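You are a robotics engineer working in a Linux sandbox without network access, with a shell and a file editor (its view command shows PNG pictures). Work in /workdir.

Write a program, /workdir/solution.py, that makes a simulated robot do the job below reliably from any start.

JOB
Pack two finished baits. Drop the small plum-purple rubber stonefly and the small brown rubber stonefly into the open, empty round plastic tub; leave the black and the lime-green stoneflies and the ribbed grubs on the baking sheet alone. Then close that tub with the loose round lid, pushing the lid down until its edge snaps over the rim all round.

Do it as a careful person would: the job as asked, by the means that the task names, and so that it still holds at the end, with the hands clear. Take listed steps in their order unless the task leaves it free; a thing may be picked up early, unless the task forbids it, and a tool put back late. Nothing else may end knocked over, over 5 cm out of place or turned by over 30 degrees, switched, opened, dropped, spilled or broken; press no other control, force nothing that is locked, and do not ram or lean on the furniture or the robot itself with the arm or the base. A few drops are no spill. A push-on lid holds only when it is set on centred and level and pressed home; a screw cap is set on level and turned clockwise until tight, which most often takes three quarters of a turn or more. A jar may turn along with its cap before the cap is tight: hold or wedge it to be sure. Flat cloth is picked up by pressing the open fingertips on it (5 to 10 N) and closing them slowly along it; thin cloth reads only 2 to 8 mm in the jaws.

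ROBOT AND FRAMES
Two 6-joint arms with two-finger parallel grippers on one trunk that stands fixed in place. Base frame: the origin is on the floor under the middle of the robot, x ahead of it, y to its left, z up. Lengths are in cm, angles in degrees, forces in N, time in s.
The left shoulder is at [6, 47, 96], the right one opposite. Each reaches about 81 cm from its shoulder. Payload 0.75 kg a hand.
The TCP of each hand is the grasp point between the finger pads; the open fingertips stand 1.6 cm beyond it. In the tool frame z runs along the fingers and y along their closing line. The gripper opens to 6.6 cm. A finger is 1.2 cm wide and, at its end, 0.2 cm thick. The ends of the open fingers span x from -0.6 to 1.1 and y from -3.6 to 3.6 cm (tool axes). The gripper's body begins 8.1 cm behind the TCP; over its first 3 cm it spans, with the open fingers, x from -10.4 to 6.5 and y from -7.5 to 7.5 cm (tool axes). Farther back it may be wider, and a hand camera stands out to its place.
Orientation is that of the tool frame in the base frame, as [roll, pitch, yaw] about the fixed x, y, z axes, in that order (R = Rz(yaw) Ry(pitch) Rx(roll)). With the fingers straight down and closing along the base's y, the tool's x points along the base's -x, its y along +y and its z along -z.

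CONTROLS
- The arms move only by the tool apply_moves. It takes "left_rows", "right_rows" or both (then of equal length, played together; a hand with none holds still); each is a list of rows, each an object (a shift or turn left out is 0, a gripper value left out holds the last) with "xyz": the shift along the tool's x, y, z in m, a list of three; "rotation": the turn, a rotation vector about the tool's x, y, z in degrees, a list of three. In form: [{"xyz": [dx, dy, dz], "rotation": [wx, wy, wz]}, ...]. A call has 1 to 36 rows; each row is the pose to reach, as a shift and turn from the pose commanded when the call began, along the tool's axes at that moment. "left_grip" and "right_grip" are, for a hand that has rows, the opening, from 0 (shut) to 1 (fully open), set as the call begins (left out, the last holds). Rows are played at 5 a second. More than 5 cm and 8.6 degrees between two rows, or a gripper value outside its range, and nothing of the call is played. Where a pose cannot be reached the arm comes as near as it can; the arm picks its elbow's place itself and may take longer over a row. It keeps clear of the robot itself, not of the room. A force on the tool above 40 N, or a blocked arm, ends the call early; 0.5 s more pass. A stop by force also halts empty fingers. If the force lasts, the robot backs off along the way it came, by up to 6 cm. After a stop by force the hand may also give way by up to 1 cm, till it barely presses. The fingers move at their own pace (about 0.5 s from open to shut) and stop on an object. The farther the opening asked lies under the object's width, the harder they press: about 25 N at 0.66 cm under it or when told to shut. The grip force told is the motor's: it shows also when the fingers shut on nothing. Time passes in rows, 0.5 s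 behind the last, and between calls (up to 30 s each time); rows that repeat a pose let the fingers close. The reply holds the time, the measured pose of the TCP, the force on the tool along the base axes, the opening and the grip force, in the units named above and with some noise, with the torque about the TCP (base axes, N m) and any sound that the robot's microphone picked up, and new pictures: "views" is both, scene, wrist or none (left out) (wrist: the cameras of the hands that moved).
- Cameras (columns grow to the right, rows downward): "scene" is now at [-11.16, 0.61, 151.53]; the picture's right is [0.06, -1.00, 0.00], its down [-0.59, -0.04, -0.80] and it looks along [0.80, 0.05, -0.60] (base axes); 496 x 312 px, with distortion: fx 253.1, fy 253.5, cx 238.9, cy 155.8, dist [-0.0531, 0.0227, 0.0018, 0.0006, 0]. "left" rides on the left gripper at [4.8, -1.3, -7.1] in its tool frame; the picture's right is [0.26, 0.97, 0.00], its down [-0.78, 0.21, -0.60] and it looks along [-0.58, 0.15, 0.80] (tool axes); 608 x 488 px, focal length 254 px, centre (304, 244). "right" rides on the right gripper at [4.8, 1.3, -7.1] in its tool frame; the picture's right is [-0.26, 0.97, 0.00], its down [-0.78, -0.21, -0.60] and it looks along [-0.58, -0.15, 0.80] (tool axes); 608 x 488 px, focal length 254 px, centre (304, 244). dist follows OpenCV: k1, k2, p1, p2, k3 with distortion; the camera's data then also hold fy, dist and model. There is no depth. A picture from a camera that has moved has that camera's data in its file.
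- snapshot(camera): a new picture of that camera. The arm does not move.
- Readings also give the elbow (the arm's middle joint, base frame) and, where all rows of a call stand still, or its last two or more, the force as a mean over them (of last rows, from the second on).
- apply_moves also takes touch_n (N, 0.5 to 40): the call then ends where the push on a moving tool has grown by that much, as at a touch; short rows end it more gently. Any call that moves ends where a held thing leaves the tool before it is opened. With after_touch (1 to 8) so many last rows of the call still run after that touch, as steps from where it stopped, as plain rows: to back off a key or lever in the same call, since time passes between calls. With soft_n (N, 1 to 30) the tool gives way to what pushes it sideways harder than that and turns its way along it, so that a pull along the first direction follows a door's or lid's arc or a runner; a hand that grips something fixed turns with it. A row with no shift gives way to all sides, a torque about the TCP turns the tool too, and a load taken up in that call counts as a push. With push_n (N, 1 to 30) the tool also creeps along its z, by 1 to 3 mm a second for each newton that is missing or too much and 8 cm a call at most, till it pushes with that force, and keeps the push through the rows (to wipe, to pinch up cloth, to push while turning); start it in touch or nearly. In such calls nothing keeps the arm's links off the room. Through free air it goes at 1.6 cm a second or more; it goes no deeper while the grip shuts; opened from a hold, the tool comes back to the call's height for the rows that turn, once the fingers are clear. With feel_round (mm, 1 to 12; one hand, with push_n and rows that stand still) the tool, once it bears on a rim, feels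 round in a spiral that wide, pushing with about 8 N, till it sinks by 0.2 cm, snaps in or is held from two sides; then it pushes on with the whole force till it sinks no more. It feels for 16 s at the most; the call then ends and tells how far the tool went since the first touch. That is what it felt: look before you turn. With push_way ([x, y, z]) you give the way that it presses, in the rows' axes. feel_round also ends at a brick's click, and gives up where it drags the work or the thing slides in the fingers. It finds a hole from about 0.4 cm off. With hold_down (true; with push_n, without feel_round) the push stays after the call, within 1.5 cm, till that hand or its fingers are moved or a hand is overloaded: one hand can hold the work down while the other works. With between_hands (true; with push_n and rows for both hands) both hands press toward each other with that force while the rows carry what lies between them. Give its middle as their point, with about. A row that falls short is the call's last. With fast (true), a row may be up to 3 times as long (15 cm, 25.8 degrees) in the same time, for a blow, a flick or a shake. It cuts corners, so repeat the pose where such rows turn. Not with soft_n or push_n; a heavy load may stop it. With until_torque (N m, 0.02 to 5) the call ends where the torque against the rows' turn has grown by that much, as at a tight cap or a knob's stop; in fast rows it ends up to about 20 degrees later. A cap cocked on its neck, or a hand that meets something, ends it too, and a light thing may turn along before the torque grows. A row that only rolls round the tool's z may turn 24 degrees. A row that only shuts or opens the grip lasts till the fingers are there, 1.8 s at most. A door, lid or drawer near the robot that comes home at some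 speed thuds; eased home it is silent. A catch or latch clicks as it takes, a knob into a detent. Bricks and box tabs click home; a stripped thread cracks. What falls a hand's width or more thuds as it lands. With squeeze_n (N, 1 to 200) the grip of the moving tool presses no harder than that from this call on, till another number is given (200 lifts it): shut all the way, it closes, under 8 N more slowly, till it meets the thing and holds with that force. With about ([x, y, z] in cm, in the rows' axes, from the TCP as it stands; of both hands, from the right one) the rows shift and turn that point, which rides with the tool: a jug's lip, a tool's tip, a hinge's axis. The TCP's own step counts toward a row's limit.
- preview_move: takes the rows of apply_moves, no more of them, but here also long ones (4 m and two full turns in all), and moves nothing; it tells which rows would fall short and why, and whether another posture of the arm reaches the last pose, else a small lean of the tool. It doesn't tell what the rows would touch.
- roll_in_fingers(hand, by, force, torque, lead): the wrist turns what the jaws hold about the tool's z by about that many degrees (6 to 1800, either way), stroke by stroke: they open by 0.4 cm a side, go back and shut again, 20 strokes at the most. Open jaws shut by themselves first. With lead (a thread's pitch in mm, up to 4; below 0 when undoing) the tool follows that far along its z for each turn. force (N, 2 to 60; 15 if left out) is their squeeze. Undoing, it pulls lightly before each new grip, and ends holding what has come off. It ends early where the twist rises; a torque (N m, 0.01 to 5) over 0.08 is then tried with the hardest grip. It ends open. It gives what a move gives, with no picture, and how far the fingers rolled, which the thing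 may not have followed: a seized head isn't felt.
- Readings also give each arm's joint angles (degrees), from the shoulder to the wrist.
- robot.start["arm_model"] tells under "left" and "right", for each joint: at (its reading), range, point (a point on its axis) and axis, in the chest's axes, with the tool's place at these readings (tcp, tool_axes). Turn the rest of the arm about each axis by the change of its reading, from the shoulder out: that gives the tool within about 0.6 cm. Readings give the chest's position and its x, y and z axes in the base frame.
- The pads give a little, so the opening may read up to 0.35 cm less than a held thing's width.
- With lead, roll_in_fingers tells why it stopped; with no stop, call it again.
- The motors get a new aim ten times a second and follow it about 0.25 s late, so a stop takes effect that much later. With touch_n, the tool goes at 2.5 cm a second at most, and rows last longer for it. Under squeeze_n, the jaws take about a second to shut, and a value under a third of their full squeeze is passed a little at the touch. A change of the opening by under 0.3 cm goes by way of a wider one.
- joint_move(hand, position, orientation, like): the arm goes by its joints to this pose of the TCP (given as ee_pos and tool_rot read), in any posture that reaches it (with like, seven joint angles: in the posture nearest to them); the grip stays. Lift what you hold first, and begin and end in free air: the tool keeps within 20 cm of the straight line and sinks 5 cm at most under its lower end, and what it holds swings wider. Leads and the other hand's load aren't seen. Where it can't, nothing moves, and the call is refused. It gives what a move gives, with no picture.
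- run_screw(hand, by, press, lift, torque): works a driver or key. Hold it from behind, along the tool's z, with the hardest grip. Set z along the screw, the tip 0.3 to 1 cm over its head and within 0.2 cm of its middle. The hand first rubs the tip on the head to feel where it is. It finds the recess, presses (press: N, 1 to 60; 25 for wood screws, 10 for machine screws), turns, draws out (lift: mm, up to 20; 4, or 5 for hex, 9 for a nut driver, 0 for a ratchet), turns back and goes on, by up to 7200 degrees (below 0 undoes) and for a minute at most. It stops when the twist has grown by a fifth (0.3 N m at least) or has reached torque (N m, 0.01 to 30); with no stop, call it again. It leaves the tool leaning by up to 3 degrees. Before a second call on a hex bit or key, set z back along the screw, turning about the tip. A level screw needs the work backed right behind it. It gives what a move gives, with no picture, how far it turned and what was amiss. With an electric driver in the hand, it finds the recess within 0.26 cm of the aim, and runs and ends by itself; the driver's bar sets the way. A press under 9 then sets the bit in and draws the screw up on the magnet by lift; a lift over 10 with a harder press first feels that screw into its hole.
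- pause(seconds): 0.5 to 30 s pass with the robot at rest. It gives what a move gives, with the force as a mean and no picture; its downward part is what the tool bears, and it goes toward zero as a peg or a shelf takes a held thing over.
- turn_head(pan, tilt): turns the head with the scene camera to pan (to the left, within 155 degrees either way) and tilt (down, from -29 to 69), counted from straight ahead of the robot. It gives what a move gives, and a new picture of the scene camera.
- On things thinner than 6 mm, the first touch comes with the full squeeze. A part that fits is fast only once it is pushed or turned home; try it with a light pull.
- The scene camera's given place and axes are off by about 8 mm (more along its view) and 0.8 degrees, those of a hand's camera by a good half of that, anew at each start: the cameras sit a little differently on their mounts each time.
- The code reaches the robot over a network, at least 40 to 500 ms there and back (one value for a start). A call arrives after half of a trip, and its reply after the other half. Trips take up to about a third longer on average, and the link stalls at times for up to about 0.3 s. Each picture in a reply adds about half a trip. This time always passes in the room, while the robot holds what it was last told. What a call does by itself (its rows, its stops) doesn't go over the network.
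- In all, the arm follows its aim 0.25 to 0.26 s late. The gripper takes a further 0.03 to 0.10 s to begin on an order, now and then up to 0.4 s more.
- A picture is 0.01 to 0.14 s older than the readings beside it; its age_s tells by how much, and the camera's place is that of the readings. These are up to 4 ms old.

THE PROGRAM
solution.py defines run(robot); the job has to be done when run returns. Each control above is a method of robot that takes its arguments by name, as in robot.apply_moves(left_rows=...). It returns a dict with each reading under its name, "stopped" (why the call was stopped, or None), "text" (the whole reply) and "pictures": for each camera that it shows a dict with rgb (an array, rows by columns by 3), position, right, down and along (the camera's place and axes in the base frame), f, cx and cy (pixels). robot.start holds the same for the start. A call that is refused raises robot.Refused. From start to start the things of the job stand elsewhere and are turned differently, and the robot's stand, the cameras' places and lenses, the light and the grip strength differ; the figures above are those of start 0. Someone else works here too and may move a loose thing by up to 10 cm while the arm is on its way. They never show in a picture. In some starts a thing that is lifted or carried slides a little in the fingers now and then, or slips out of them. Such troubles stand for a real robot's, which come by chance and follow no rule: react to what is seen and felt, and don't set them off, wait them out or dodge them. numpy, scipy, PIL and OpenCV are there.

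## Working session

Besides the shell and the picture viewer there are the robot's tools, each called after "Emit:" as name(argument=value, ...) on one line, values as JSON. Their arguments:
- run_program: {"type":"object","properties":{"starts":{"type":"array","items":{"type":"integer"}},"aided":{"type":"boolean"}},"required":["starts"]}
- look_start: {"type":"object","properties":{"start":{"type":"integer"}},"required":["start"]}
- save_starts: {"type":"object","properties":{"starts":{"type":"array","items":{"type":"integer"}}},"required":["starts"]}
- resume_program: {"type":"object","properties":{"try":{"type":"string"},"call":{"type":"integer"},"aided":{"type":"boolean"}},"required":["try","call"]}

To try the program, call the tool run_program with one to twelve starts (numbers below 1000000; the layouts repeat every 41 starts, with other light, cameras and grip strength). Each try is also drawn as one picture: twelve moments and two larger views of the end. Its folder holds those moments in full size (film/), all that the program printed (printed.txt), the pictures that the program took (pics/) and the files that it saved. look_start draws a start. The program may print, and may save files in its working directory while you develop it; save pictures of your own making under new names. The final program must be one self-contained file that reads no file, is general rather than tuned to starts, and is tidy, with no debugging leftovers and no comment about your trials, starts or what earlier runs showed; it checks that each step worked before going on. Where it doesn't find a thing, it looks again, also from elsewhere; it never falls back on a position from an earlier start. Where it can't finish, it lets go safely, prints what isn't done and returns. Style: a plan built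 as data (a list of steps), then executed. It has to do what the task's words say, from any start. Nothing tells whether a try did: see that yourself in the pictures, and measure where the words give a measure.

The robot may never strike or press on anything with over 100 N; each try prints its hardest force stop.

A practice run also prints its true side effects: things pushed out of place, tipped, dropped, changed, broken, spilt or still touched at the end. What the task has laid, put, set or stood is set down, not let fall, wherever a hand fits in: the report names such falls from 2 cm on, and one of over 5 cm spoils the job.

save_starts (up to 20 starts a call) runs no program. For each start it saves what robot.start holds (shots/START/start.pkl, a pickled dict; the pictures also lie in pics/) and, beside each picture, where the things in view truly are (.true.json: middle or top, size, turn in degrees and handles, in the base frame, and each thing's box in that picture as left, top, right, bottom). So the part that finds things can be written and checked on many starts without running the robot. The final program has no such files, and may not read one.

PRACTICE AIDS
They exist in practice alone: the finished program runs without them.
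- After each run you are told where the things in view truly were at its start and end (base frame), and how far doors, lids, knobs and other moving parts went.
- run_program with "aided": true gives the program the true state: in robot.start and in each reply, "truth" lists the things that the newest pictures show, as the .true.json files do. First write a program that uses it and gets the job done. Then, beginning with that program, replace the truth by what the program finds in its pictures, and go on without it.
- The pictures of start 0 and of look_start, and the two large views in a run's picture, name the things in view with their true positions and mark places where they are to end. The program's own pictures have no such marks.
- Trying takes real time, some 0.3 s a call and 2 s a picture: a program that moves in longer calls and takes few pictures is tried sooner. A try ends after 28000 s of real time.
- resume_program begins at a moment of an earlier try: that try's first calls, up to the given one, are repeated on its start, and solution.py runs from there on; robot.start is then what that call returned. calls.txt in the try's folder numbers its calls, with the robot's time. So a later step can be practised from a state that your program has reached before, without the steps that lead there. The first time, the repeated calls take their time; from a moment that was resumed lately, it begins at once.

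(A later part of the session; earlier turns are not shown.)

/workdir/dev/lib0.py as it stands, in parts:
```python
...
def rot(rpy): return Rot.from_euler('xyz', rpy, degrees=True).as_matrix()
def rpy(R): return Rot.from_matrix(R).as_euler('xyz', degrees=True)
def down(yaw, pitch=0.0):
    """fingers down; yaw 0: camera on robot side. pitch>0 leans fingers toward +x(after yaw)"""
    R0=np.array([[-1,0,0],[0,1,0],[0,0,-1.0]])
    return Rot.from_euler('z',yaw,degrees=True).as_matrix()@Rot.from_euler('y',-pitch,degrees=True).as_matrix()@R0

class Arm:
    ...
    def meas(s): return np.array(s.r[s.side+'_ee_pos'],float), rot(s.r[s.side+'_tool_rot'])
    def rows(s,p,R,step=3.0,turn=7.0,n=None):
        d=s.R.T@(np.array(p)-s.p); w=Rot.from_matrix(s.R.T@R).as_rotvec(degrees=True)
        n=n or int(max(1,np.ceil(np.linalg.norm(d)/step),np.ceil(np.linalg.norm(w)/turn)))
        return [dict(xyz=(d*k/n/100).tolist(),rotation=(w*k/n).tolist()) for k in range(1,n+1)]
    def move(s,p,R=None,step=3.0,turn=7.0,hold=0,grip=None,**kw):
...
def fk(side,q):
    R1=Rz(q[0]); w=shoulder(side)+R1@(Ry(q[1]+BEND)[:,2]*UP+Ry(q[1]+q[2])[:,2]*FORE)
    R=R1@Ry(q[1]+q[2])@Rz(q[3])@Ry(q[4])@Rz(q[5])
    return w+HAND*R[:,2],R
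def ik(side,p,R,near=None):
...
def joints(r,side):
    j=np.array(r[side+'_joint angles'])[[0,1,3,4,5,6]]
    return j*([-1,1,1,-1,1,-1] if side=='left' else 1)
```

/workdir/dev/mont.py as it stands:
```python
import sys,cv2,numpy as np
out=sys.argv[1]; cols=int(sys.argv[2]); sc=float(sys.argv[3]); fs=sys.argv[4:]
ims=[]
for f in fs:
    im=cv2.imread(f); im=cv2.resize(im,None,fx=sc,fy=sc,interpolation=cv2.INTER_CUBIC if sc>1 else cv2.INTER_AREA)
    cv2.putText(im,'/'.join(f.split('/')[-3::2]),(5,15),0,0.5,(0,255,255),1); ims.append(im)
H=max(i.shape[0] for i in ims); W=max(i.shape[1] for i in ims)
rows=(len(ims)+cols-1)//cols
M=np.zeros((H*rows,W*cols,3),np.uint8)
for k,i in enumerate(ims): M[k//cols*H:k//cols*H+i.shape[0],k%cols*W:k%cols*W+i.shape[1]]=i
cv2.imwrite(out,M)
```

```bash
cd /workdir; python3 - <<'E'
import sys; sys.path.insert(0,'dev')
from lib0 import *
np.set_printoptions(precision=2,suppress=True,linewidth=200)
for s in [1,13]:
    out=pickle.load(open(f'runs/006_start{s}/out.pkl','rb')); last=None
    print('start',s)
    for k,(p,R,r) in enumerate(out):
        q=ik('right',p,R); 
        if q is None: print('none'); continue
        qm=ik('right',np.array(r['right_ee_pos']),rot(r['right_tool_rot'])); qj=joints(r,'right')
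        if last is not None and (s==1 or k<20): print(k,'dq',(q-last).round(1),'err',(qj-q).round(1),'pos',np.array(r['right_ee_pos'])-p, 'fkerr',np.linalg.norm(fk('right',qj)[0]-r['right_ee_pos']).round(2))
        last=q
E
```

```text
start 1
1 dq [ -2.    3.1   3.3   0.  -16.3   0. ] err [ 0.5  0.  -0.5 -0.5  0.7 -0. ] pos [-0.24  0.07  0.21] fkerr 0.06
2 dq [  2.2 -11.1  25.   -0.  -28.8   0. ] err [-0.1  2.4 -0.4 -0.5  0.7 -0. ] pos [ 0.29 -0.04 -2.04] fkerr 0.02
none
4 dq [ 19.   -2.6   5.5 -28.9  12.5  74.3] err [-0.4  0.7  3.2 -0.9 -3.5 -1.4] pos [ 0.43 -0.14 -2.19] fkerr 0.03
none
6 dq [-17.3 -11.3  14.3  28.9 -38.5 -74.3] err [-0.9  1.8  1.1  3.3 -1.6 -6.1] pos [ 0.42  0.11 -2.04] fkerr 0.04
7 dq [ -2.1  14.6 -37.2  -0.3  51.9   1.1] err [ 0.1 -1.4  3.6 -0.2 -3.3 -3.2] pos [-0.04  0.07 -0.55] fkerr 0.06
8 dq [ 0.1  2.6 -4.2 -0.3  3.6  1.5] err [ 0.  -1.3  3.3 -0.1 -2.8 -3.2] pos [-0.01 -0.04 -0.47] fkerr 0.05
9 dq [-2.2 -5.3  8.9  0.8 -3.7 -3.1] err [ 0.1  2.1  0.5 -0.4 -1.3 -2.6] pos [ 0.55  0.55 -1.99] fkerr 0.03
10 dq [ 1.6 -0.9 -2.4 -0.1 -0.6  0.4] err [-0.3  1.3  2.6 -0.2 -2.  -3.1] pos [ 0.55  0.16 -2.51] fkerr 0.05
11 dq [  2.2   6.  -13.6  -0.8  12.2   3.2] err [-0.2 -2.1  4.8 -0.4 -3.7 -3.3] pos [ 0.12 -0.23 -0.57] fkerr 0.05
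12 dq [ 0.2 -3.1  8.2  0.1 -6.6 -0.7] err [-0.1  0.8  2.8 -0.5 -2.5 -2.8] pos [ 0.54  0.25 -2.11] fkerr 0.04
13 dq [-0.8  0.8 -1.3  0.2 -1.4 -0.9] err [ 0.1 -0.1  3.1 -0.3 -1.9 -3. ] pos [ 0.03  0.04 -1.59] fkerr 0.06
14 dq [-1.5  0.4 -1.1  1.3  0.7 -4.2] err [ 0.1 -0.4  3.4 -0.3 -2.8 -2.7] pos [ 0.16  0.16 -1.33] fkerr 0.08
15 dq [-1.   1.  -5.5  0.6  3.5 -1.7] err [ 0.2 -1.6  3.9 -0.3 -3.  -2.8] pos [-0.04 -0.02 -0.57] fkerr 0.03
16 dq [-0.5  4.1 -6.3 -0.8  7.4  1.6] err [ 0.2 -1.7  4.2 -0.4 -3.1 -3.2] pos [-0.03  0.08 -0.5 ] fkerr 0.08
none
18 dq [ 0.9  5.2 -9.8 -0.3  2.5  1.4] err [-0.1 -0.3  5.5 -0.3 -3.9 -2.8] pos [ 0.65  0.41 -2.27] fkerr 0.08
19 dq [ 0.  -0.7  2.5 -0.1 -3.7  0.5] err [-0.1  0.   4.2 -0.2 -3.1 -3.3] pos [ 0.56  0.32 -2.12] fkerr 0.05
20 dq [ 0.3  3.9 -6.9 -0.8  5.7  2.7] err [-0.1 -2.8  6.3 -0.3 -4.3 -3.1] pos [ 0.22 -0.07 -0.41] fkerr 0.08
21 dq [-0.3  0.7 -1.9  0.4  0.7 -1.5] err [ 0.2 -3.3  7.3 -0.6 -4.6 -2.7] pos [ 0.04  0.1  -0.49] fkerr 0.06
22 dq [ -0.1 -12.1  22.6   0.8 -13.8  -2.4] err [ 0.1  0.8  2.9 -0.1 -2.6 -3. ] pos [ 0.39  0.53 -2.13] fkerr 0.03
23 dq [ 0.8  4.8 -7.6 -0.8  6.8  2.6] err [-0.2 -2.1  4.9 -0.2 -3.7 -3.4] pos [ 0.23 -0.17 -0.49] fkerr 0.04
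none
25 dq [ 3.9  1.3 -3.3 -1.5 -1.1  4.7] err [-0.1  0.1  4.4 -0.3 -3.3 -3.1] pos [ 0.55  0.4  -2.24] fkerr 0.06
26 dq [-0.1 -1.4  3.4 -0.5 -0.9  2.2] err [-0.  -0.1  5.  -0.4 -3.8 -2.9] pos [ 0.45  0.37 -2.3 ] fkerr 0.07
27 dq [-0.8  1.1 -1.1  1.9  2.2 -6.1] err [ 0.1 -1.3  5.1 -0.4 -3.8 -2.5] pos [ 0.12  0.18 -1.37] fkerr 0.05
28 dq [-0.9 -1.9  3.8  0.5 -5.  -1.7] err [ 0.4  0.6  3.4 -0.6 -2.7 -2.8] pos [ 0.26  0.5  -2.23] fkerr 0.03
29 dq [-0.   5.4 -8.8 -0.9  7.8  3.5] err [ 0.3 -3.   6.7 -0.6 -4.6 -3.1] pos [-0.15 -0.   -0.51] fkerr 0.07
30 dq [ -1.5 -10.4  23.2   0.1 -16.2  -0.8] err [ 0.2  1.4  1.8 -0.4 -2.2 -2.8] pos [ 0.39  0.48 -2.18] fkerr 0.04
31 dq [ 0.7  4.6 -7.1  1.2  0.8 -4. ] err [-0.2 -1.3  3.6 -0.2 -2.7 -2.7] pos [ 0.13 -0.25 -0.56] fkerr 0.09
32 dq [ 16.6   6.   -4.   -0.8 -19.7   2.3] err [ 0.1 -3.1  7.1  0.3 -3.6 -3.1] pos [-0.57 -0.74 -0.92] fkerr 0.07
start 13
1 dq [  0.3   4.4   2.9   0.  -17.3   0. ] err [-0.3 -0.6 -0.3  0.4  0.4 -0.2] pos [-0.1  -0.13  0.6 ] fkerr 0.04
2 dq [  3.1  -8.2  16.6   0.  -23.4  -0. ] err [-0.4  1.3 -0.4  0.4  0.6 -0.3] pos [ 0.15 -0.05 -0.74] fkerr 0.03
3 dq [  2.4  10.4 -23.8   0.   38.4  34.5] err [-0.1 -0.4  0.2  0.1  0.1 -0.3] pos [-0.14 -0.15  0.17] fkerr 0.03
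4 dq [ 19.5 -20.7  35.9 -27.4 -31.   29.4] err [-0.2  1.1 -0.4  0.3  0.2 -0.2] pos [ 0.16  0.14 -0.43] fkerr 0.03
5 dq [ -19.5   20.7  -35.9   27.4   31.  -119.4] err [-0.1 -0.7  0.6  0.4 -0.4  0.1] pos [-0.2  -0.08  0.17] fkerr 0.03
6 dq [ -0.8 -24.3  37.5  -0.  -58.3  55.5] err [-0.4  0.9 -0.1  1.3  0.1 -1.2] pos [ 0.12  0.07 -0.54] fkerr 0.02
7 dq [ -3.7  12.7 -28.5  -0.3  45.1   1.1] err [-0.1 -0.9  1.   0.5 -0.7 -0.3] pos [-0.28 -0.07  0.02] fkerr 0.05
8 dq [ 0.3  1.8 -2.  -0.4  2.2  1.7] err [-0.3 -0.7  0.8  0.5 -0.4 -0.3] pos [-0.18 -0.17  0.09] fkerr 0.04
9 dq [-4.  -2.4  3.2  1.2 -0.9 -5.1] err [-0.2  1.5 -0.5  0.6  0.4 -0.1] pos [ 0.31  0.17 -0.62] fkerr 0.08
10 dq [ 2.3 -2.1 -1.4 -0.2 -0.3  1.1] err [-0.6  1.   0.8  0.7  0.  -0.3] pos [ 0.12 -0.08 -1.1 ] fkerr 0.04
11 dq [ 2.8  2.3 -6.4 -1.   8.7  4. ] err [-0.5 -0.9  1.1  0.5 -0.6 -0.4] pos [-0.23 -0.29  0.03] fkerr 0.05
12 dq [ 0.4 -1.5  4.7  0.1 -4.7 -0.7] err [-0.4  0.6 -0.1  0.4  0.2 -0. ] pos [ 0.15  0.03 -0.27] fkerr 0.08
13 dq [-0.5  0.9 -0.9  0.1 -1.8 -0.7] err [-0.1 -0.3  0.7  0.2  0.3 -0.1] pos [-0.32 -0.17 -0.27] fkerr 0.03
14 dq [-2.   0.8 -1.3  1.4  0.6 -5. ] err [-0.3 -0.8  1.   0.4 -0.3 -0.2] pos [-0.28 -0.22  0.04] fkerr 0.08
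15 dq [-1.4  0.4 -4.1  0.7  2.7 -2.2] err [-0.  -0.7  0.8 -0.  -0.4  0.1] pos [-0.26 -0.12 -0.01] fkerr 0.05
16 dq [-0.9  2.9 -2.8 -0.8  5.   1.4] err [-0.2 -0.6  0.7  0.6 -0.4 -0.3] pos [-0.2  -0.02  0.06] fkerr 0.04
17 dq [ 1.6  2.5 -5.3 -0.9  1.   4.2] err [-0.6 -0.6  0.7  0.7 -0.2 -0.6] pos [-0.13 -0.27  0.11] fkerr 0.06
18 dq [ 0.4 -1.2  3.1  0.4 -2.3 -1.5] err [-0.5  0.6 -0.3  0.4  0.2 -0.1] pos [ 0.31 -0.1  -0.26] fkerr 0.05
19 dq [ 0.5  0.   1.  -0.2 -3.   1. ] err [-0.5  0.6 -0.2  0.5  0.4 -0.7] pos [ 0.19 -0.06 -0.31] fkerr 0.03
```

```bash
cd /workdir; cat >> dev/lib0.py <<'E'

LOG=open('log.txt','a')
def log(*a): print(*a,file=LOG,flush=True)
def sidepose(yaw,pitch,up=1):
    y,p=np.radians([yaw,pitch]); z=np.array([np.cos(p)*np.cos(y),np.cos(p)*np.sin(y),-np.sin(p)])
    v=up*np.array([np.sin(p)*np.cos(y),np.sin(p)*np.sin(y),np.cos(p)])
    return np.column_stack([np.cross(v,z),v,z])
def state(A,tag):
    r=A.r; s=A.side; m,Rm=A.meas()
    t=[(x['name'][-3:],x['centre'],x.get('tilt'),x.get('foot_top_z')) for x in r.get('truth',[]) if x['name'] in('tub lid','bait tub') and x['centre'][0]<58] if r.get('pictures') else ''
    extra=[l for l in r['text'].split('\n') if not l.startswith(('left_','right_','chest','head','time','right joints','left joints'))]
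    log(tag,r['time'],'cmd',A.p.round(2),'meas',m,'dR',Rot.from_matrix(Rm@A.R.T).as_rotvec(degrees=True).round(1),'F',r[s+'_force'],'op',r[s+'_opening'],r[s+'_grasp_force'],'J',joints(r,s),t,extra)
def jmove(A,p,R):
    q=ik(A.side,p,R); q=q*([-1,1,1,-1,1,-1] if A.side=='left' else 1)
    A.r=A.robot.joint_move(hand=A.side,position=list(map(float,p)),orientation=rpy(R).tolist(),like=np.insert(q,2,0).tolist())
    A.p=np.array(p,float); A.R=R
def touch(A,d,n=5,step=0.2):
    p0=A.p.copy(); d=np.array(d,float); rows=A.rows(A.p+d,A.R,step=step)
    A.r=A.robot.apply_moves(**{A.side+'_rows':rows},touch_n=n)
    u=d/np.linalg.norm(d)
    A.p=p0+u*((A.meas()[0]-p0)@u) if A.r['stopped'] else p0+d
E
cat dev/lib0.py > solution.py; sed -i 's/^        print(s.side,.cmd.*$/        pass/' solution.py; cat >> solution.py <<'E'

def run(robot):
    lid=np.array([42.0,-5.0,95.2]); tub=np.array([32.2,14.1,99.9])
    A=Arm(robot,'right'); B=Arm(robot,'left')
    B.move([30,45,118],down(0))
    R=down(40,20); tip=1.6*R[:,2]
    jmove(A,lid+[2,0,8]-tip,R); state(A,'jm')
    A.move(lid+[2,0,2.5]-tip,R,grip=0.4,hold=2,views='wrist'); state(A,'above')
    touch(A,[0,0,-4],4); state(A,'touch')
    A.move(A.p+[-15.3,-5,0],step=1.0,hold=2,views='both',push_n=4); state(A,'drag')
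    A.p=A.meas()[0]
    A.move(A.p+[0,0,8],views='both'); state(A,'up')
    c=np.array([x['centre'] for x in A.r['truth'] if x['name']=='tub lid' and x['centre'][0]<50][0])
    R=sidepose(20,10); h=np.array([np.cos(np.radians(20)),np.sin(np.radians(20)),0])
    jmove(A,c-h*9+[0,0,12],R); state(A,'jm')
    A.move(c-h*10+[0,0,1],R,grip=1,hold=2,views='both'); state(A,'pre')
    A.move(c-h*5.7+[0,0,1],R,step=1,hold=2,views='both'); state(A,'in')
    A.move(A.p,hold=8,grip=0,views='both'); state(A,'shut')
    A.move(A.p+[0,0,10],hold=2,views='both'); state(A,'lift')
E
```

```text
(no output)
```

Emit:
run_program(starts=[1], aided=true)

```text
start 1: the program ran to its end; ended at 27 s after 11 calls; force stops 0; side effects: tub/cap is still touched; picture: runs/007_start1/film.png
truly, at the start (base frame, cm): plum stonefly middle [48.0, 14.9, 94.3], turned 144.0 degrees; bait tub middle [32.2, 14.1, 97.0], turned 81.0 degrees; brown stonefly middle [45.3, 20.6, 94.3], turned -118.0 degrees; jug cap middle [61.9, 17.0, 101.2], turned -90.0 degrees; tub lid middle [42.0, -5.0, 94.6], turned -90.0 degrees; tool drawer middle [43.6, -32.4, 83.5], slid to 0.0 (shut 0.0, open 30.0); tub lid middle [62.9, 14.7, 99.9], turned -90.0 degrees; hook drawer middle [43.6, 10.4, 83.5], slid to 0.0 (shut 0.0, open 30.0); plastisol puck middle [62.9, 14.7, 96.7], turned -90.0 degrees; bait tub middle [62.9, 14.7, 97.4], turned -90.0 degrees; chartreuse bottle cap middle [56.0, -82.0, 108.0], turned -90.0 degrees
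truly, at the end (base frame, cm): plum stonefly middle [48.0, 14.9, 94.3], turned 144.0 degrees; bait tub middle [32.2, 14.1, 97.0], turned 81.0 degrees; brown stonefly middle [45.3, 20.6, 94.3], turned -118.0 degrees; tub lid middle [27.9, -9.8, 103.7], turned -90.0 degrees; tool drawer middle [43.6, -32.4, 83.5], slid to 0.0 (shut 0.0, open 30.0); hook drawer middle [43.6, 10.4, 83.5], slid to 0.0 (shut 0.0, open 30.0); amber grub middle [65.3, -3.8, 94.9]
truly, parts that move: tool drawer slides from 0 (shut) to 300 (open) mm: 0 at the start, 0 to 0 on the way, 0 at the end; hook drawer slides from 0 (shut) to 300 (open) mm: 0 at the start, 0 to 0 on the way, 0 at the end
```

```bash
cd /workdir; d=$(ls -d runs/* | tail -1); cat $d/log.txt; python3 dev/mont.py dev/a.png 4 0.75 $(ls $d/pics/0*_right.png | tail -n +2) $(ls $d/pics/*scene.png | tail -5)
```

```text
jm 4.1 cmd [ 43.58  -5.35 104.7 ] meas [ 43.48  -5.76 103.87] dR [-1.   1.1  0.1] F [-15.5, -18.2, -8.0] op 6.61 0.1 J [48.7 28.8 54.7 -2.9 78.2  8.8]  []
above 5.6 cmd [43.58 -5.35 99.2 ] meas [43.65 -5.42 98.25] dR [-0.9  0.7  0. ] F [7.5, 6.9, 6.0] op 2.59 0.0 J [48.9 29.1 65.  -3.3 67.3  9.6] [('tub', [32.2, 14.1, 97.0], 0, [94.0, 99.9]), ('lid', [42.0, -5.0, 94.6], 0, [94.0, 95.2])] []
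touch 8.2 cmd [43.58 -5.35 97.28] meas [43.69 -5.36 97.28] dR [-0.5  0.3  0.1] F [0.8, 0.1, 0.7] op 2.59 0.7 J [48.9 29.1 67.  -3.4 64.9  9.7]  ["stopped in row 9 (right hand): the force on the tool changed by as much as was asked; the commanded pose now lies on the row's line, as far along as the tool got"]
drag 12.7 cmd [ 28.28 -10.35  97.28] meas [29.3  -9.92 97.24] dR [ 0.  -0.5 -0.4] F [10.8, 13.4, 11.3] op 2.56 0.2 J [ 61.3   5.4 102.8  -9.5  53.3  26.1] [('tub', [32.2, 14.1, 97.0], 0, [94.0, 99.9]), ('lid', [28.0, -9.5, 94.6], 0, [94.0, 95.2])] []
up 14.2 cmd [ 29.3   -9.92 105.24] meas [ 28.77 -10.19 103.06] dR [-2.5  1.2 -0.2] F [0.9, -0.3, -8.8] op 2.63 0.1 J [61.7  3.9 92.6 -8.  67.7 23.6] [('tub', [32.2, 14.1, 97.0], 0, [94.0, 99.9]), ('lid', [27.6, -9.8, 94.6], 0, [94.0, 95.2])] []
jm 17.4 cmd [ 19.14 -12.88 106.6 ] meas [ 19.16 -12.64 105.52] dR [-1.4  0.7 -0.3] F [-2.5, 15.2, -3.1] op 2.63 0.0 J [ 100.8   -4.5  129.   -85.6   76.6 -148. ]  []
pre 19.3 cmd [ 18.2  -13.22  95.6 ] meas [ 18.22 -13.15  95.56] dR [ 0.   0.5 -0.4] F [-0.1, 3.4, 6.0] op 6.6 0.2 J [ 103.    11.   135.9  -89.9   77.6 -123.5] [('tub', [32.2, 14.1, 97.0], 0, [94.0, 99.9]), ('lid', [27.6, -9.8, 94.6], 0, [94.0, 95.2])] []
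in 21.6 cmd [ 22.24 -11.75  95.6 ] meas [ 22.24 -12.12  95.22] dR [-0.5  0.2 -0.1] F [-1.6, -12.9, 4.1] op 6.6 0.1 J [  94.6   12.1  135.2  -97.2   73.  -123.4] [('tub', [32.2, 14.1, 97.0], 0, [94.0, 99.9]), ('lid', [27.6, -9.8, 94.6], 0, [94.0, 95.2])] []
shut 24.7 cmd [ 22.24 -11.75  95.6 ] meas [ 22.27 -12.    95.21] dR [-0.6  0.2 -0.1] F [-0.2, -7.0, 1.4] op 1.08 32.9 J [  94.5   12.4  134.9  -97.3   73.1 -123.6] [('tub', [32.2, 14.1, 97.0], 0, [94.0, 99.9]), ('lid', [27.8, -9.6, 95.1], 5, [93.8, 96.4])] []
lift 26.8 cmd [ 22.24 -11.75 105.6 ] meas [ 22.26 -11.85 104.1 ] dR [-2.4  0.2 -0.3] F [-1.2, 0.1, -9.5] op 1.03 33.0 J [  94.5   -1.9  129.4  -90.1   71.6 -146.2] [('tub', [32.2, 14.1, 97.0], 0, [94.0, 99.9]), ('lid', [27.9, -9.8, 103.7], 10, [101.8, 105.6])] []
```

View /workdir/dev/a.png

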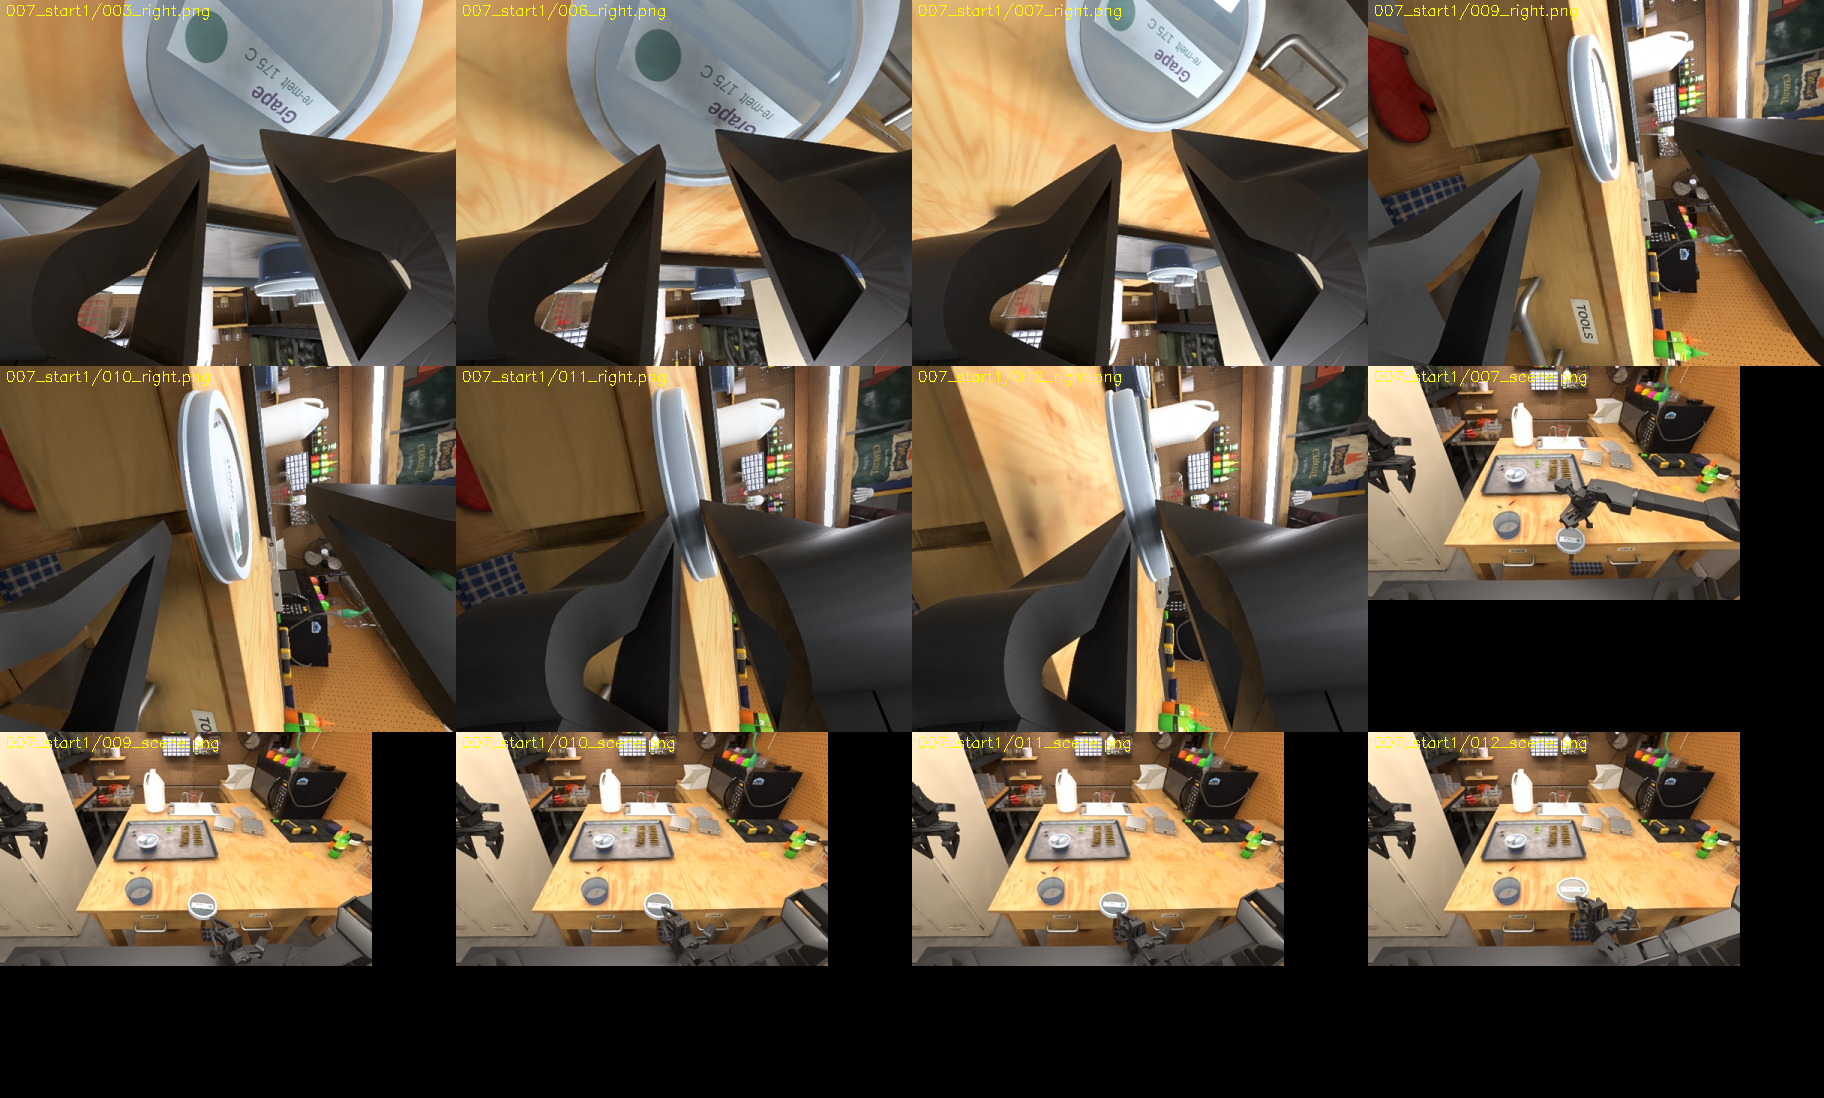

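```bash
cd /workdir; cat >> solution.py <<'E'
    def lidc(): return np.array([x['centre'] for x in A.r['truth'] if x['name']=='tub lid' and x['centre'][0]<50][0])
    m,Rm=A.meas(); rel=Rm.T@(lidc()-m); log('rel',rel)
    yaw=66; R=sidepose(yaw,15); h=np.array([np.cos(np.radians(yaw)),np.sin(np.radians(yaw)),0])
    goal=tub+h*1.2+[0,0,1.4]
    A.move(goal+[0,0,4]-R@rel,R,hold=2,views='both'); state(A,'over')
    A.move(A.p+goal+[0,0,2]-lidc(),hold=2,step=0.7,views='both'); state(A,'over')
    A.move(A.p+goal-lidc(),hold=2,step=0.5,views='both'); state(A,'hook')
    A.move(A.p+goal-lidc(),hold=2,step=0.5,views='both'); state(A,'hook')
    A.move(A.p-h*1.6,hold=2,step=0.3,views='both'); state(A,'pull')
    A.move(A.p,hold=4,grip=0.45,views='both'); state(A,'open')
    A.move(A.p-h*2,hold=2,step=0.3,views='both'); state(A,'out')
    A.move(A.p-h*3,hold=2,step=1,views='both'); state(A,'out')
    A.move(A.p-h*3+[0,0,10]); state(A,'out')
    c=lidc() if 0 else tub
    B.move([30,25,112],down(-50,0)); 
    B.move([c[0],c[1],106],down(-50,0),grip=0.8,hold=2,views='both'); state(B,'above')
    touch(B,[0,0,-5],4); state(B,'touch')
    for n in [8,15,25]:
        B.move(B.p,hold=10,push_n=n,views='both'); state(B,'push')
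    B.move(B.p+[0,0,8],views='both'); state(B,'up')
E
```

```text
(no output)
```

Emit:
run_program(starts=[1], aided=true)

```text
start 1: the program ran to its end; ended at 64 s after 27 calls; force stops 0; side effects: none; picture: runs/008_start1/film.png
truly, at the start (base frame, cm): plum stonefly middle [48.0, 14.9, 94.3], turned 144.0 degrees; bait tub middle [32.2, 14.1, 97.0], turned 81.0 degrees; brown stonefly middle [45.3, 20.6, 94.3], turned -118.0 degrees; jug cap middle [61.9, 17.0, 101.2], turned -90.0 degrees; tub lid middle [42.0, -5.0, 94.6], turned -90.0 degrees; tool drawer middle [43.6, -32.4, 83.5], slid to 0.0 (shut 0.0, open 30.0); tub lid middle [62.9, 14.7, 99.9], turned -90.0 degrees; hook drawer middle [43.6, 10.4, 83.5], slid to 0.0 (shut 0.0, open 30.0); plastisol puck middle [62.9, 14.7, 96.7], turned -90.0 degrees; bait tub middle [62.9, 14.7, 97.4], turned -90.0 degrees; chartreuse bottle cap middle [56.0, -82.0, 108.0], turned -90.0 degrees
truly, at the end (base frame, cm): bait tub middle [31.7, 12.3, 97.0], turned 80.0 degrees; brown stonefly middle [45.3, 20.6, 94.3], turned -118.0 degrees; tub lid middle [31.7, 12.3, 99.6], turned -46.0 degrees; hook drawer middle [43.6, 10.4, 83.5], slid to 0.0 (shut 0.0, open 30.0); jug cap middle [61.9, 17.0, 101.2], turned -90.0 degrees; tub lid middle [62.9, 14.7, 99.9], turned -90.0 degrees; plastisol puck middle [62.9, 14.7, 96.7], turned -90.0 degrees; bait tub middle [62.9, 14.7, 97.4], turned -90.0 degrees; amber grub middle [65.3, -3.8, 94.9]; baking sheet middle [72.0, 5.6, 95.2], turned -88.0 degrees; olive grub middle [68.0, -4.6, 94.9], turned -88.0 degrees; olive grub middle [70.0, -4.6, 94.9], turned -88.0 degrees
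truly, parts that move: tool drawer slides from 0 (shut) to 300 (open) mm: 0 at the start, 0 to 0 on the way, 0 at the end; hook drawer slides from 0 (shut) to 300 (open) mm: 0 at the start, 0 to 0 on the way, 0 at the end
```

```bash
cd /workdir; d=$(ls -d runs/* | tail -1); tail -n +11 $d/log.txt; python3 dev/mont.py dev/a.png 4 0.75 $(ls $d/pics/0*_right.png | tail -n 8) $(ls $d/pics/*left.png | tail -5 | sed 3d)
```

```text
rel [0.05918379 0.80421521 5.96612397]
over 29.6 cmd [ 30.31   9.72 106.07] meas [ 30.06   9.51 105.08] dR [-1.2  0.5  0.1] F [-8.2, -15.1, -2.4] op 1.03 33.7 J [  67.3   17.7   96.1 -171.8    7.5  -97.8] [('tub', [32.2, 14.1, 97.0], 0, [94.0, 99.9]), ('lid', [32.5, 15.1, 103.5], 16, [100.8, 106.3])] []
over 31.1 cmd [ 30.5    9.81 105.87] meas [ 30.22   9.64 104.84] dR [-1.2  0.7  0.1] F [-9.9, -14.8, -1.7] op 1.02 33.7 J [  67.2   18.2   95.7 -172.9    7.5  -96.7] [('tub', [32.2, 14.1, 97.0], 0, [94.0, 99.9]), ('lid', [32.7, 15.2, 103.3], 17, [100.5, 106.1])] []
hook 33.4 cmd [ 30.49   9.81 103.87] meas [ 30.35   9.89 103.62] dR [-0.7  0.4  0.1] F [-0.2, 3.0, 7.0] op 1.02 33.5 J [  67.1   19.7   96.4 -175.1   10.3  -94.5] [('tub', [32.2, 14.1, 97.0], 0, [94.0, 99.9]), ('lid', [32.7, 15.4, 102.1], 17, [99.3, 104.8])] []
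hook 35.1 cmd [ 30.48   9.61 103.07] meas [ 30.31   9.69 102.77] dR [-0.6  0.8 -0.1] F [-1.4, 4.3, 6.8] op 1.01 33.0 J [  67.1   20.1   97.6 -175.2   11.8  -94. ] [('tub', [32.2, 14.1, 97.0], 0, [94.0, 99.9]), ('lid', [32.7, 15.2, 101.2], 17, [98.4, 104.0])] []
pull 37.7 cmd [ 29.83   8.14 103.07] meas [ 29.96   8.48 102.03] dR [-0.7  0.6 -0.4] F [7.0, 15.5, 2.0] op 1.02 32.9 J [  67.1   18.7  101.4 -174.6   14.2  -94.6] [('tub', [31.9, 13.1, 97.0], 0, [94.0, 100.0]), ('lid', [32.3, 14.0, 100.6], 16, [97.9, 103.2])] []
open 40.6 cmd [ 29.83   8.14 103.07] meas [ 29.95   8.47 102.06] dR [-0.5  0.9 -0.5] F [0.3, 1.5, -0.7] op 2.98 0.0 J [  67.1   18.7  101.4 -174.7   14.3  -94.2] [('tub', [31.9, 13.1, 97.0], 0, [94.0, 100.0]), ('lid', [32.3, 14.0, 100.2], 10, [98.4, 102.1])] []
out 43.3 cmd [ 29.01   6.32 103.07] meas [ 29.08   6.53 101.29] dR [-1.3  1.6 -0.6] F [-0.2, 17.5, 1.2] op 2.95 0.2 J [  67.1   15.8  106.8 -175.2   15.8  -93.3] [('tub', [31.4, 11.8, 98.3], 23, [93.1, 103.5]), ('lid', [31.3, 11.7, 101.7], 13, [99.6, 103.9])] []
out 45.4 cmd [ 27.79   3.58 103.07] meas [ 27.98   3.76 100.72] dR [-2.1  1.8 -0.7] F [0.4, 19.2, -2.3] op 3.04 0.1 J [  67.1   11.5  113.9 -175.2   17.9  -93.3] [('tub', [31.8, 12.4, 97.0], 0, [94.0, 99.9]), ('lid', [31.8, 12.4, 99.7], 0, [99.1, 100.3])] []
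out 47.3 cmd [ 26.57   0.84 113.07] meas [ 26.58   1.16 110.4 ] dR [-2.4  1.2  0.5] F [-2.1, 1.9, -9.5] op 3.04 0.0 J [  67.    -1.9  110.8 -161.7    1.2 -108.2]  []
above 51.9 cmd [ 32.2  14.1 106. ] meas [ 32.32  14.5  105.89] dR [ 0.4  1.  -0.1] F [-9.1, 12.6, -6.2] op 5.28 0.0 J [-50.7  12.3  74.3  -0.5  94.4  -0.7] [('tub', [31.8, 12.4, 97.0], 0, [94.0, 99.9]), ('lid', [31.8, 12.4, 99.7], 0, [99.1, 100.3])] []
touch 53.6 cmd [ 32.2   14.1  105.86] meas [ 32.37  14.39 105.86] dR [ 0.1  0.8 -0.1] F [-7.4, 11.1, -8.3] op 5.28 0.0 J [-50.8  12.3  74.3  -0.6  94.1  -0.7]  ["stopped in row 4 (left hand): the force on the tool changed by as much as was asked; the commanded pose now lies on the row's line, as far along as the tool got"]
push 56.5 cmd [ 32.2   14.1  105.86] meas [ 32.41  14.22 102.71] dR [-0.1  0.7 -0.1] F [2.7, -3.0, 6.4] op 5.28 0.0 J [-50.9  12.4  80.1  -0.6  87.9  -0.7] [('tub', [31.8, 12.4, 97.0], 0, [94.0, 99.9]), ('lid', [31.8, 12.4, 99.7], 0, [99.1, 100.3])] []
push 59.5 cmd [ 32.2   14.1  105.86] meas [ 32.45  14.11 101.83] dR [-1.4 -0.4 -0.1] F [4.5, -3.4, 21.1] op 5.31 0.0 J [-50.9  11.6  82.9  -0.6  84.2  -0.7] [('tub', [31.8, 12.3, 96.9], 0, [94.0, 99.9]), ('lid', [31.8, 12.3, 99.5], 0, [98.9, 100.1])] ['heard: snap']
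push 62.6 cmd [ 32.2   14.1  105.86] meas [ 32.48  14.02 101.84] dR [-2.5 -1.2 -0.2] F [7.9, -7.9, 34.1] op 5.3 0.1 J [-50.9  10.8  84.1  -0.7  82.4  -0.6] [('tub', [31.8, 12.2, 96.9], 0, [93.9, 99.9]), ('lid', [31.8, 12.2, 99.5], 0, [98.9, 100.1])] []
up 64.1 cmd [ 32.2   14.1  113.86] meas [ 32.27  14.32 107.3 ] dR [-0.   0.8 -0.2] F [-10.1, 12.4, -8.0] op 5.3 0.0 J [-50.9  12.4  71.3  -0.6  96.8  -0.8] [('tub', [31.7, 12.3, 97.0], 0, [94.0, 99.9]), ('lid', [31.7, 12.3, 99.6], 0, [99.0, 100.2])] []
```

View /workdir/dev/a.png

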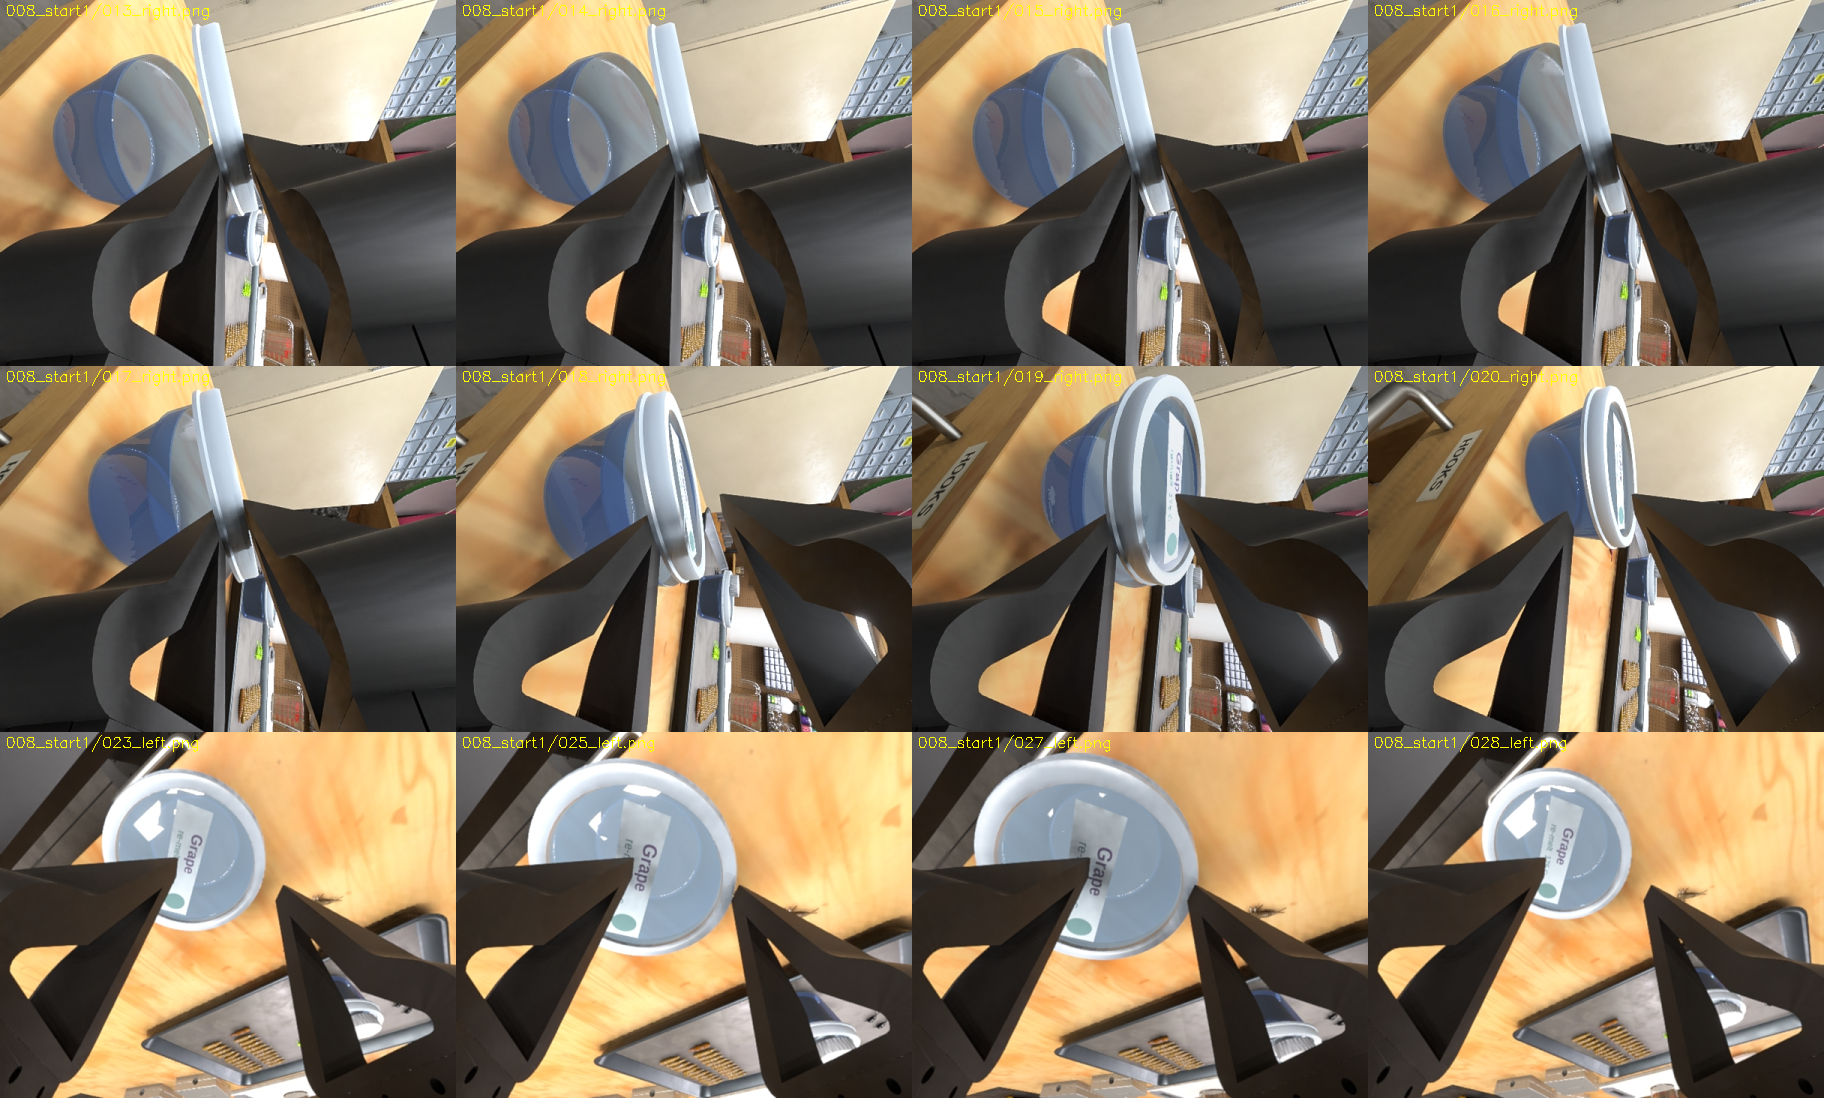

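```bash
cd /workdir; cat dev/lib0.py > solution.py; sed -i 's/^        print(s.side,.cmd.*$/        pass/' solution.py; cat >> solution.py <<'E'

def run(robot):
    A=Arm(robot,'right'); B=Arm(robot,'left'); out=[]
    B.move([20,50,120],down(0))
    def go(q,hold=0,tag=''):
        p,R=fk('right',q); r=A.move(p,R,hold=hold); r=dict(r); r.pop('truth',None); out.append((tag,q.copy(),r))
    for p,R in [([38,0,108],sidepose(56,15)),([36,-20,108],down(42,10))]:
        jmove(A,np.array(p,float),R); q=ik('right',A.p,A.R)
        if abs(q[3])>100 and q[4]<30: pass
        go(q,0,'start')
        for j in [1,2,0]:
            for d in [-1]*5+[0,0]+[1]*6+[0]+[-1]:
                q[j]+=d*0.7; go(q,hold=10 if d==0 else 0,tag=f'j{j} {d}')
    pickle.dump(out,open('out.pkl','wb'))
E
```

```text
(no output)
```

Emit:
run_program(starts=[1])

```text
start 1: the program ran to its end; ended at 130 s after 95 calls; force stops 0; side effects: none; picture: runs/009_start1/film.png
truly, at the start (base frame, cm): plum stonefly middle [48.0, 14.9, 94.3], turned 144.0 degrees; bait tub middle [32.2, 14.1, 97.0], turned 81.0 degrees; brown stonefly middle [45.3, 20.6, 94.3], turned -118.0 degrees; jug cap middle [61.9, 17.0, 101.2], turned -90.0 degrees; tub lid middle [42.0, -5.0, 94.6], turned -90.0 degrees; tool drawer middle [43.6, -32.4, 83.5], slid to 0.0 (shut 0.0, open 30.0); tub lid middle [62.9, 14.7, 99.9], turned -90.0 degrees; hook drawer middle [43.6, 10.4, 83.5], slid to 0.0 (shut 0.0, open 30.0); plastisol puck middle [62.9, 14.7, 96.7], turned -90.0 degrees; bait tub middle [62.9, 14.7, 97.4], turned -90.0 degrees; chartreuse bottle cap middle [56.0, -82.0, 108.0], turned -90.0 degrees
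truly, at the end (base frame, cm): plum stonefly middle [48.0, 14.9, 94.3], turned 144.0 degrees; bait tub middle [32.2, 14.1, 97.0], turned 81.0 degrees; brown stonefly middle [45.3, 20.6, 94.3], turned -118.0 degrees; tub lid middle [42.0, -5.0, 94.6], turned -90.0 degrees; tool drawer middle [43.6, -32.4, 83.5], slid to 0.0 (shut 0.0, open 30.0); olive grub middle [66.6, -12.1, 94.9], turned -88.0 degrees; olive grub middle [68.5, -12.1, 94.9], turned -89.0 degrees; amber grub middle [65.3, -3.8, 94.9]; olive grub middle [70.5, -12.2, 94.9], turned -88.0 degrees; olive grub middle [68.0, -4.6, 94.9], turned -88.0 degrees; olive grub middle [70.0, -4.6, 94.9], turned -88.0 degrees; olive grub middle [72.5, -12.2, 94.9], turned -90.0 degrees; hook drawer middle [43.6, 10.4, 83.5], slid to 0.0 (shut 0.0, open 30.0); olive grub middle [72.0, -5.0, 94.9], turned -88.0 degrees; olive grub middle [74.4, -12.0, 94.9], turned -77.0 degrees; olive grub middle [73.9, -5.1, 94.9], turned -89.0 degrees
truly, parts that move: tool drawer slides from 0 (shut) to 300 (open) mm: 0 at the start, 0 to 0 on the way, 0 at the end; hook drawer slides from 0 (shut) to 300 (open) mm: 0 at the start, 0 to 0 on the way, 0 at the end
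```

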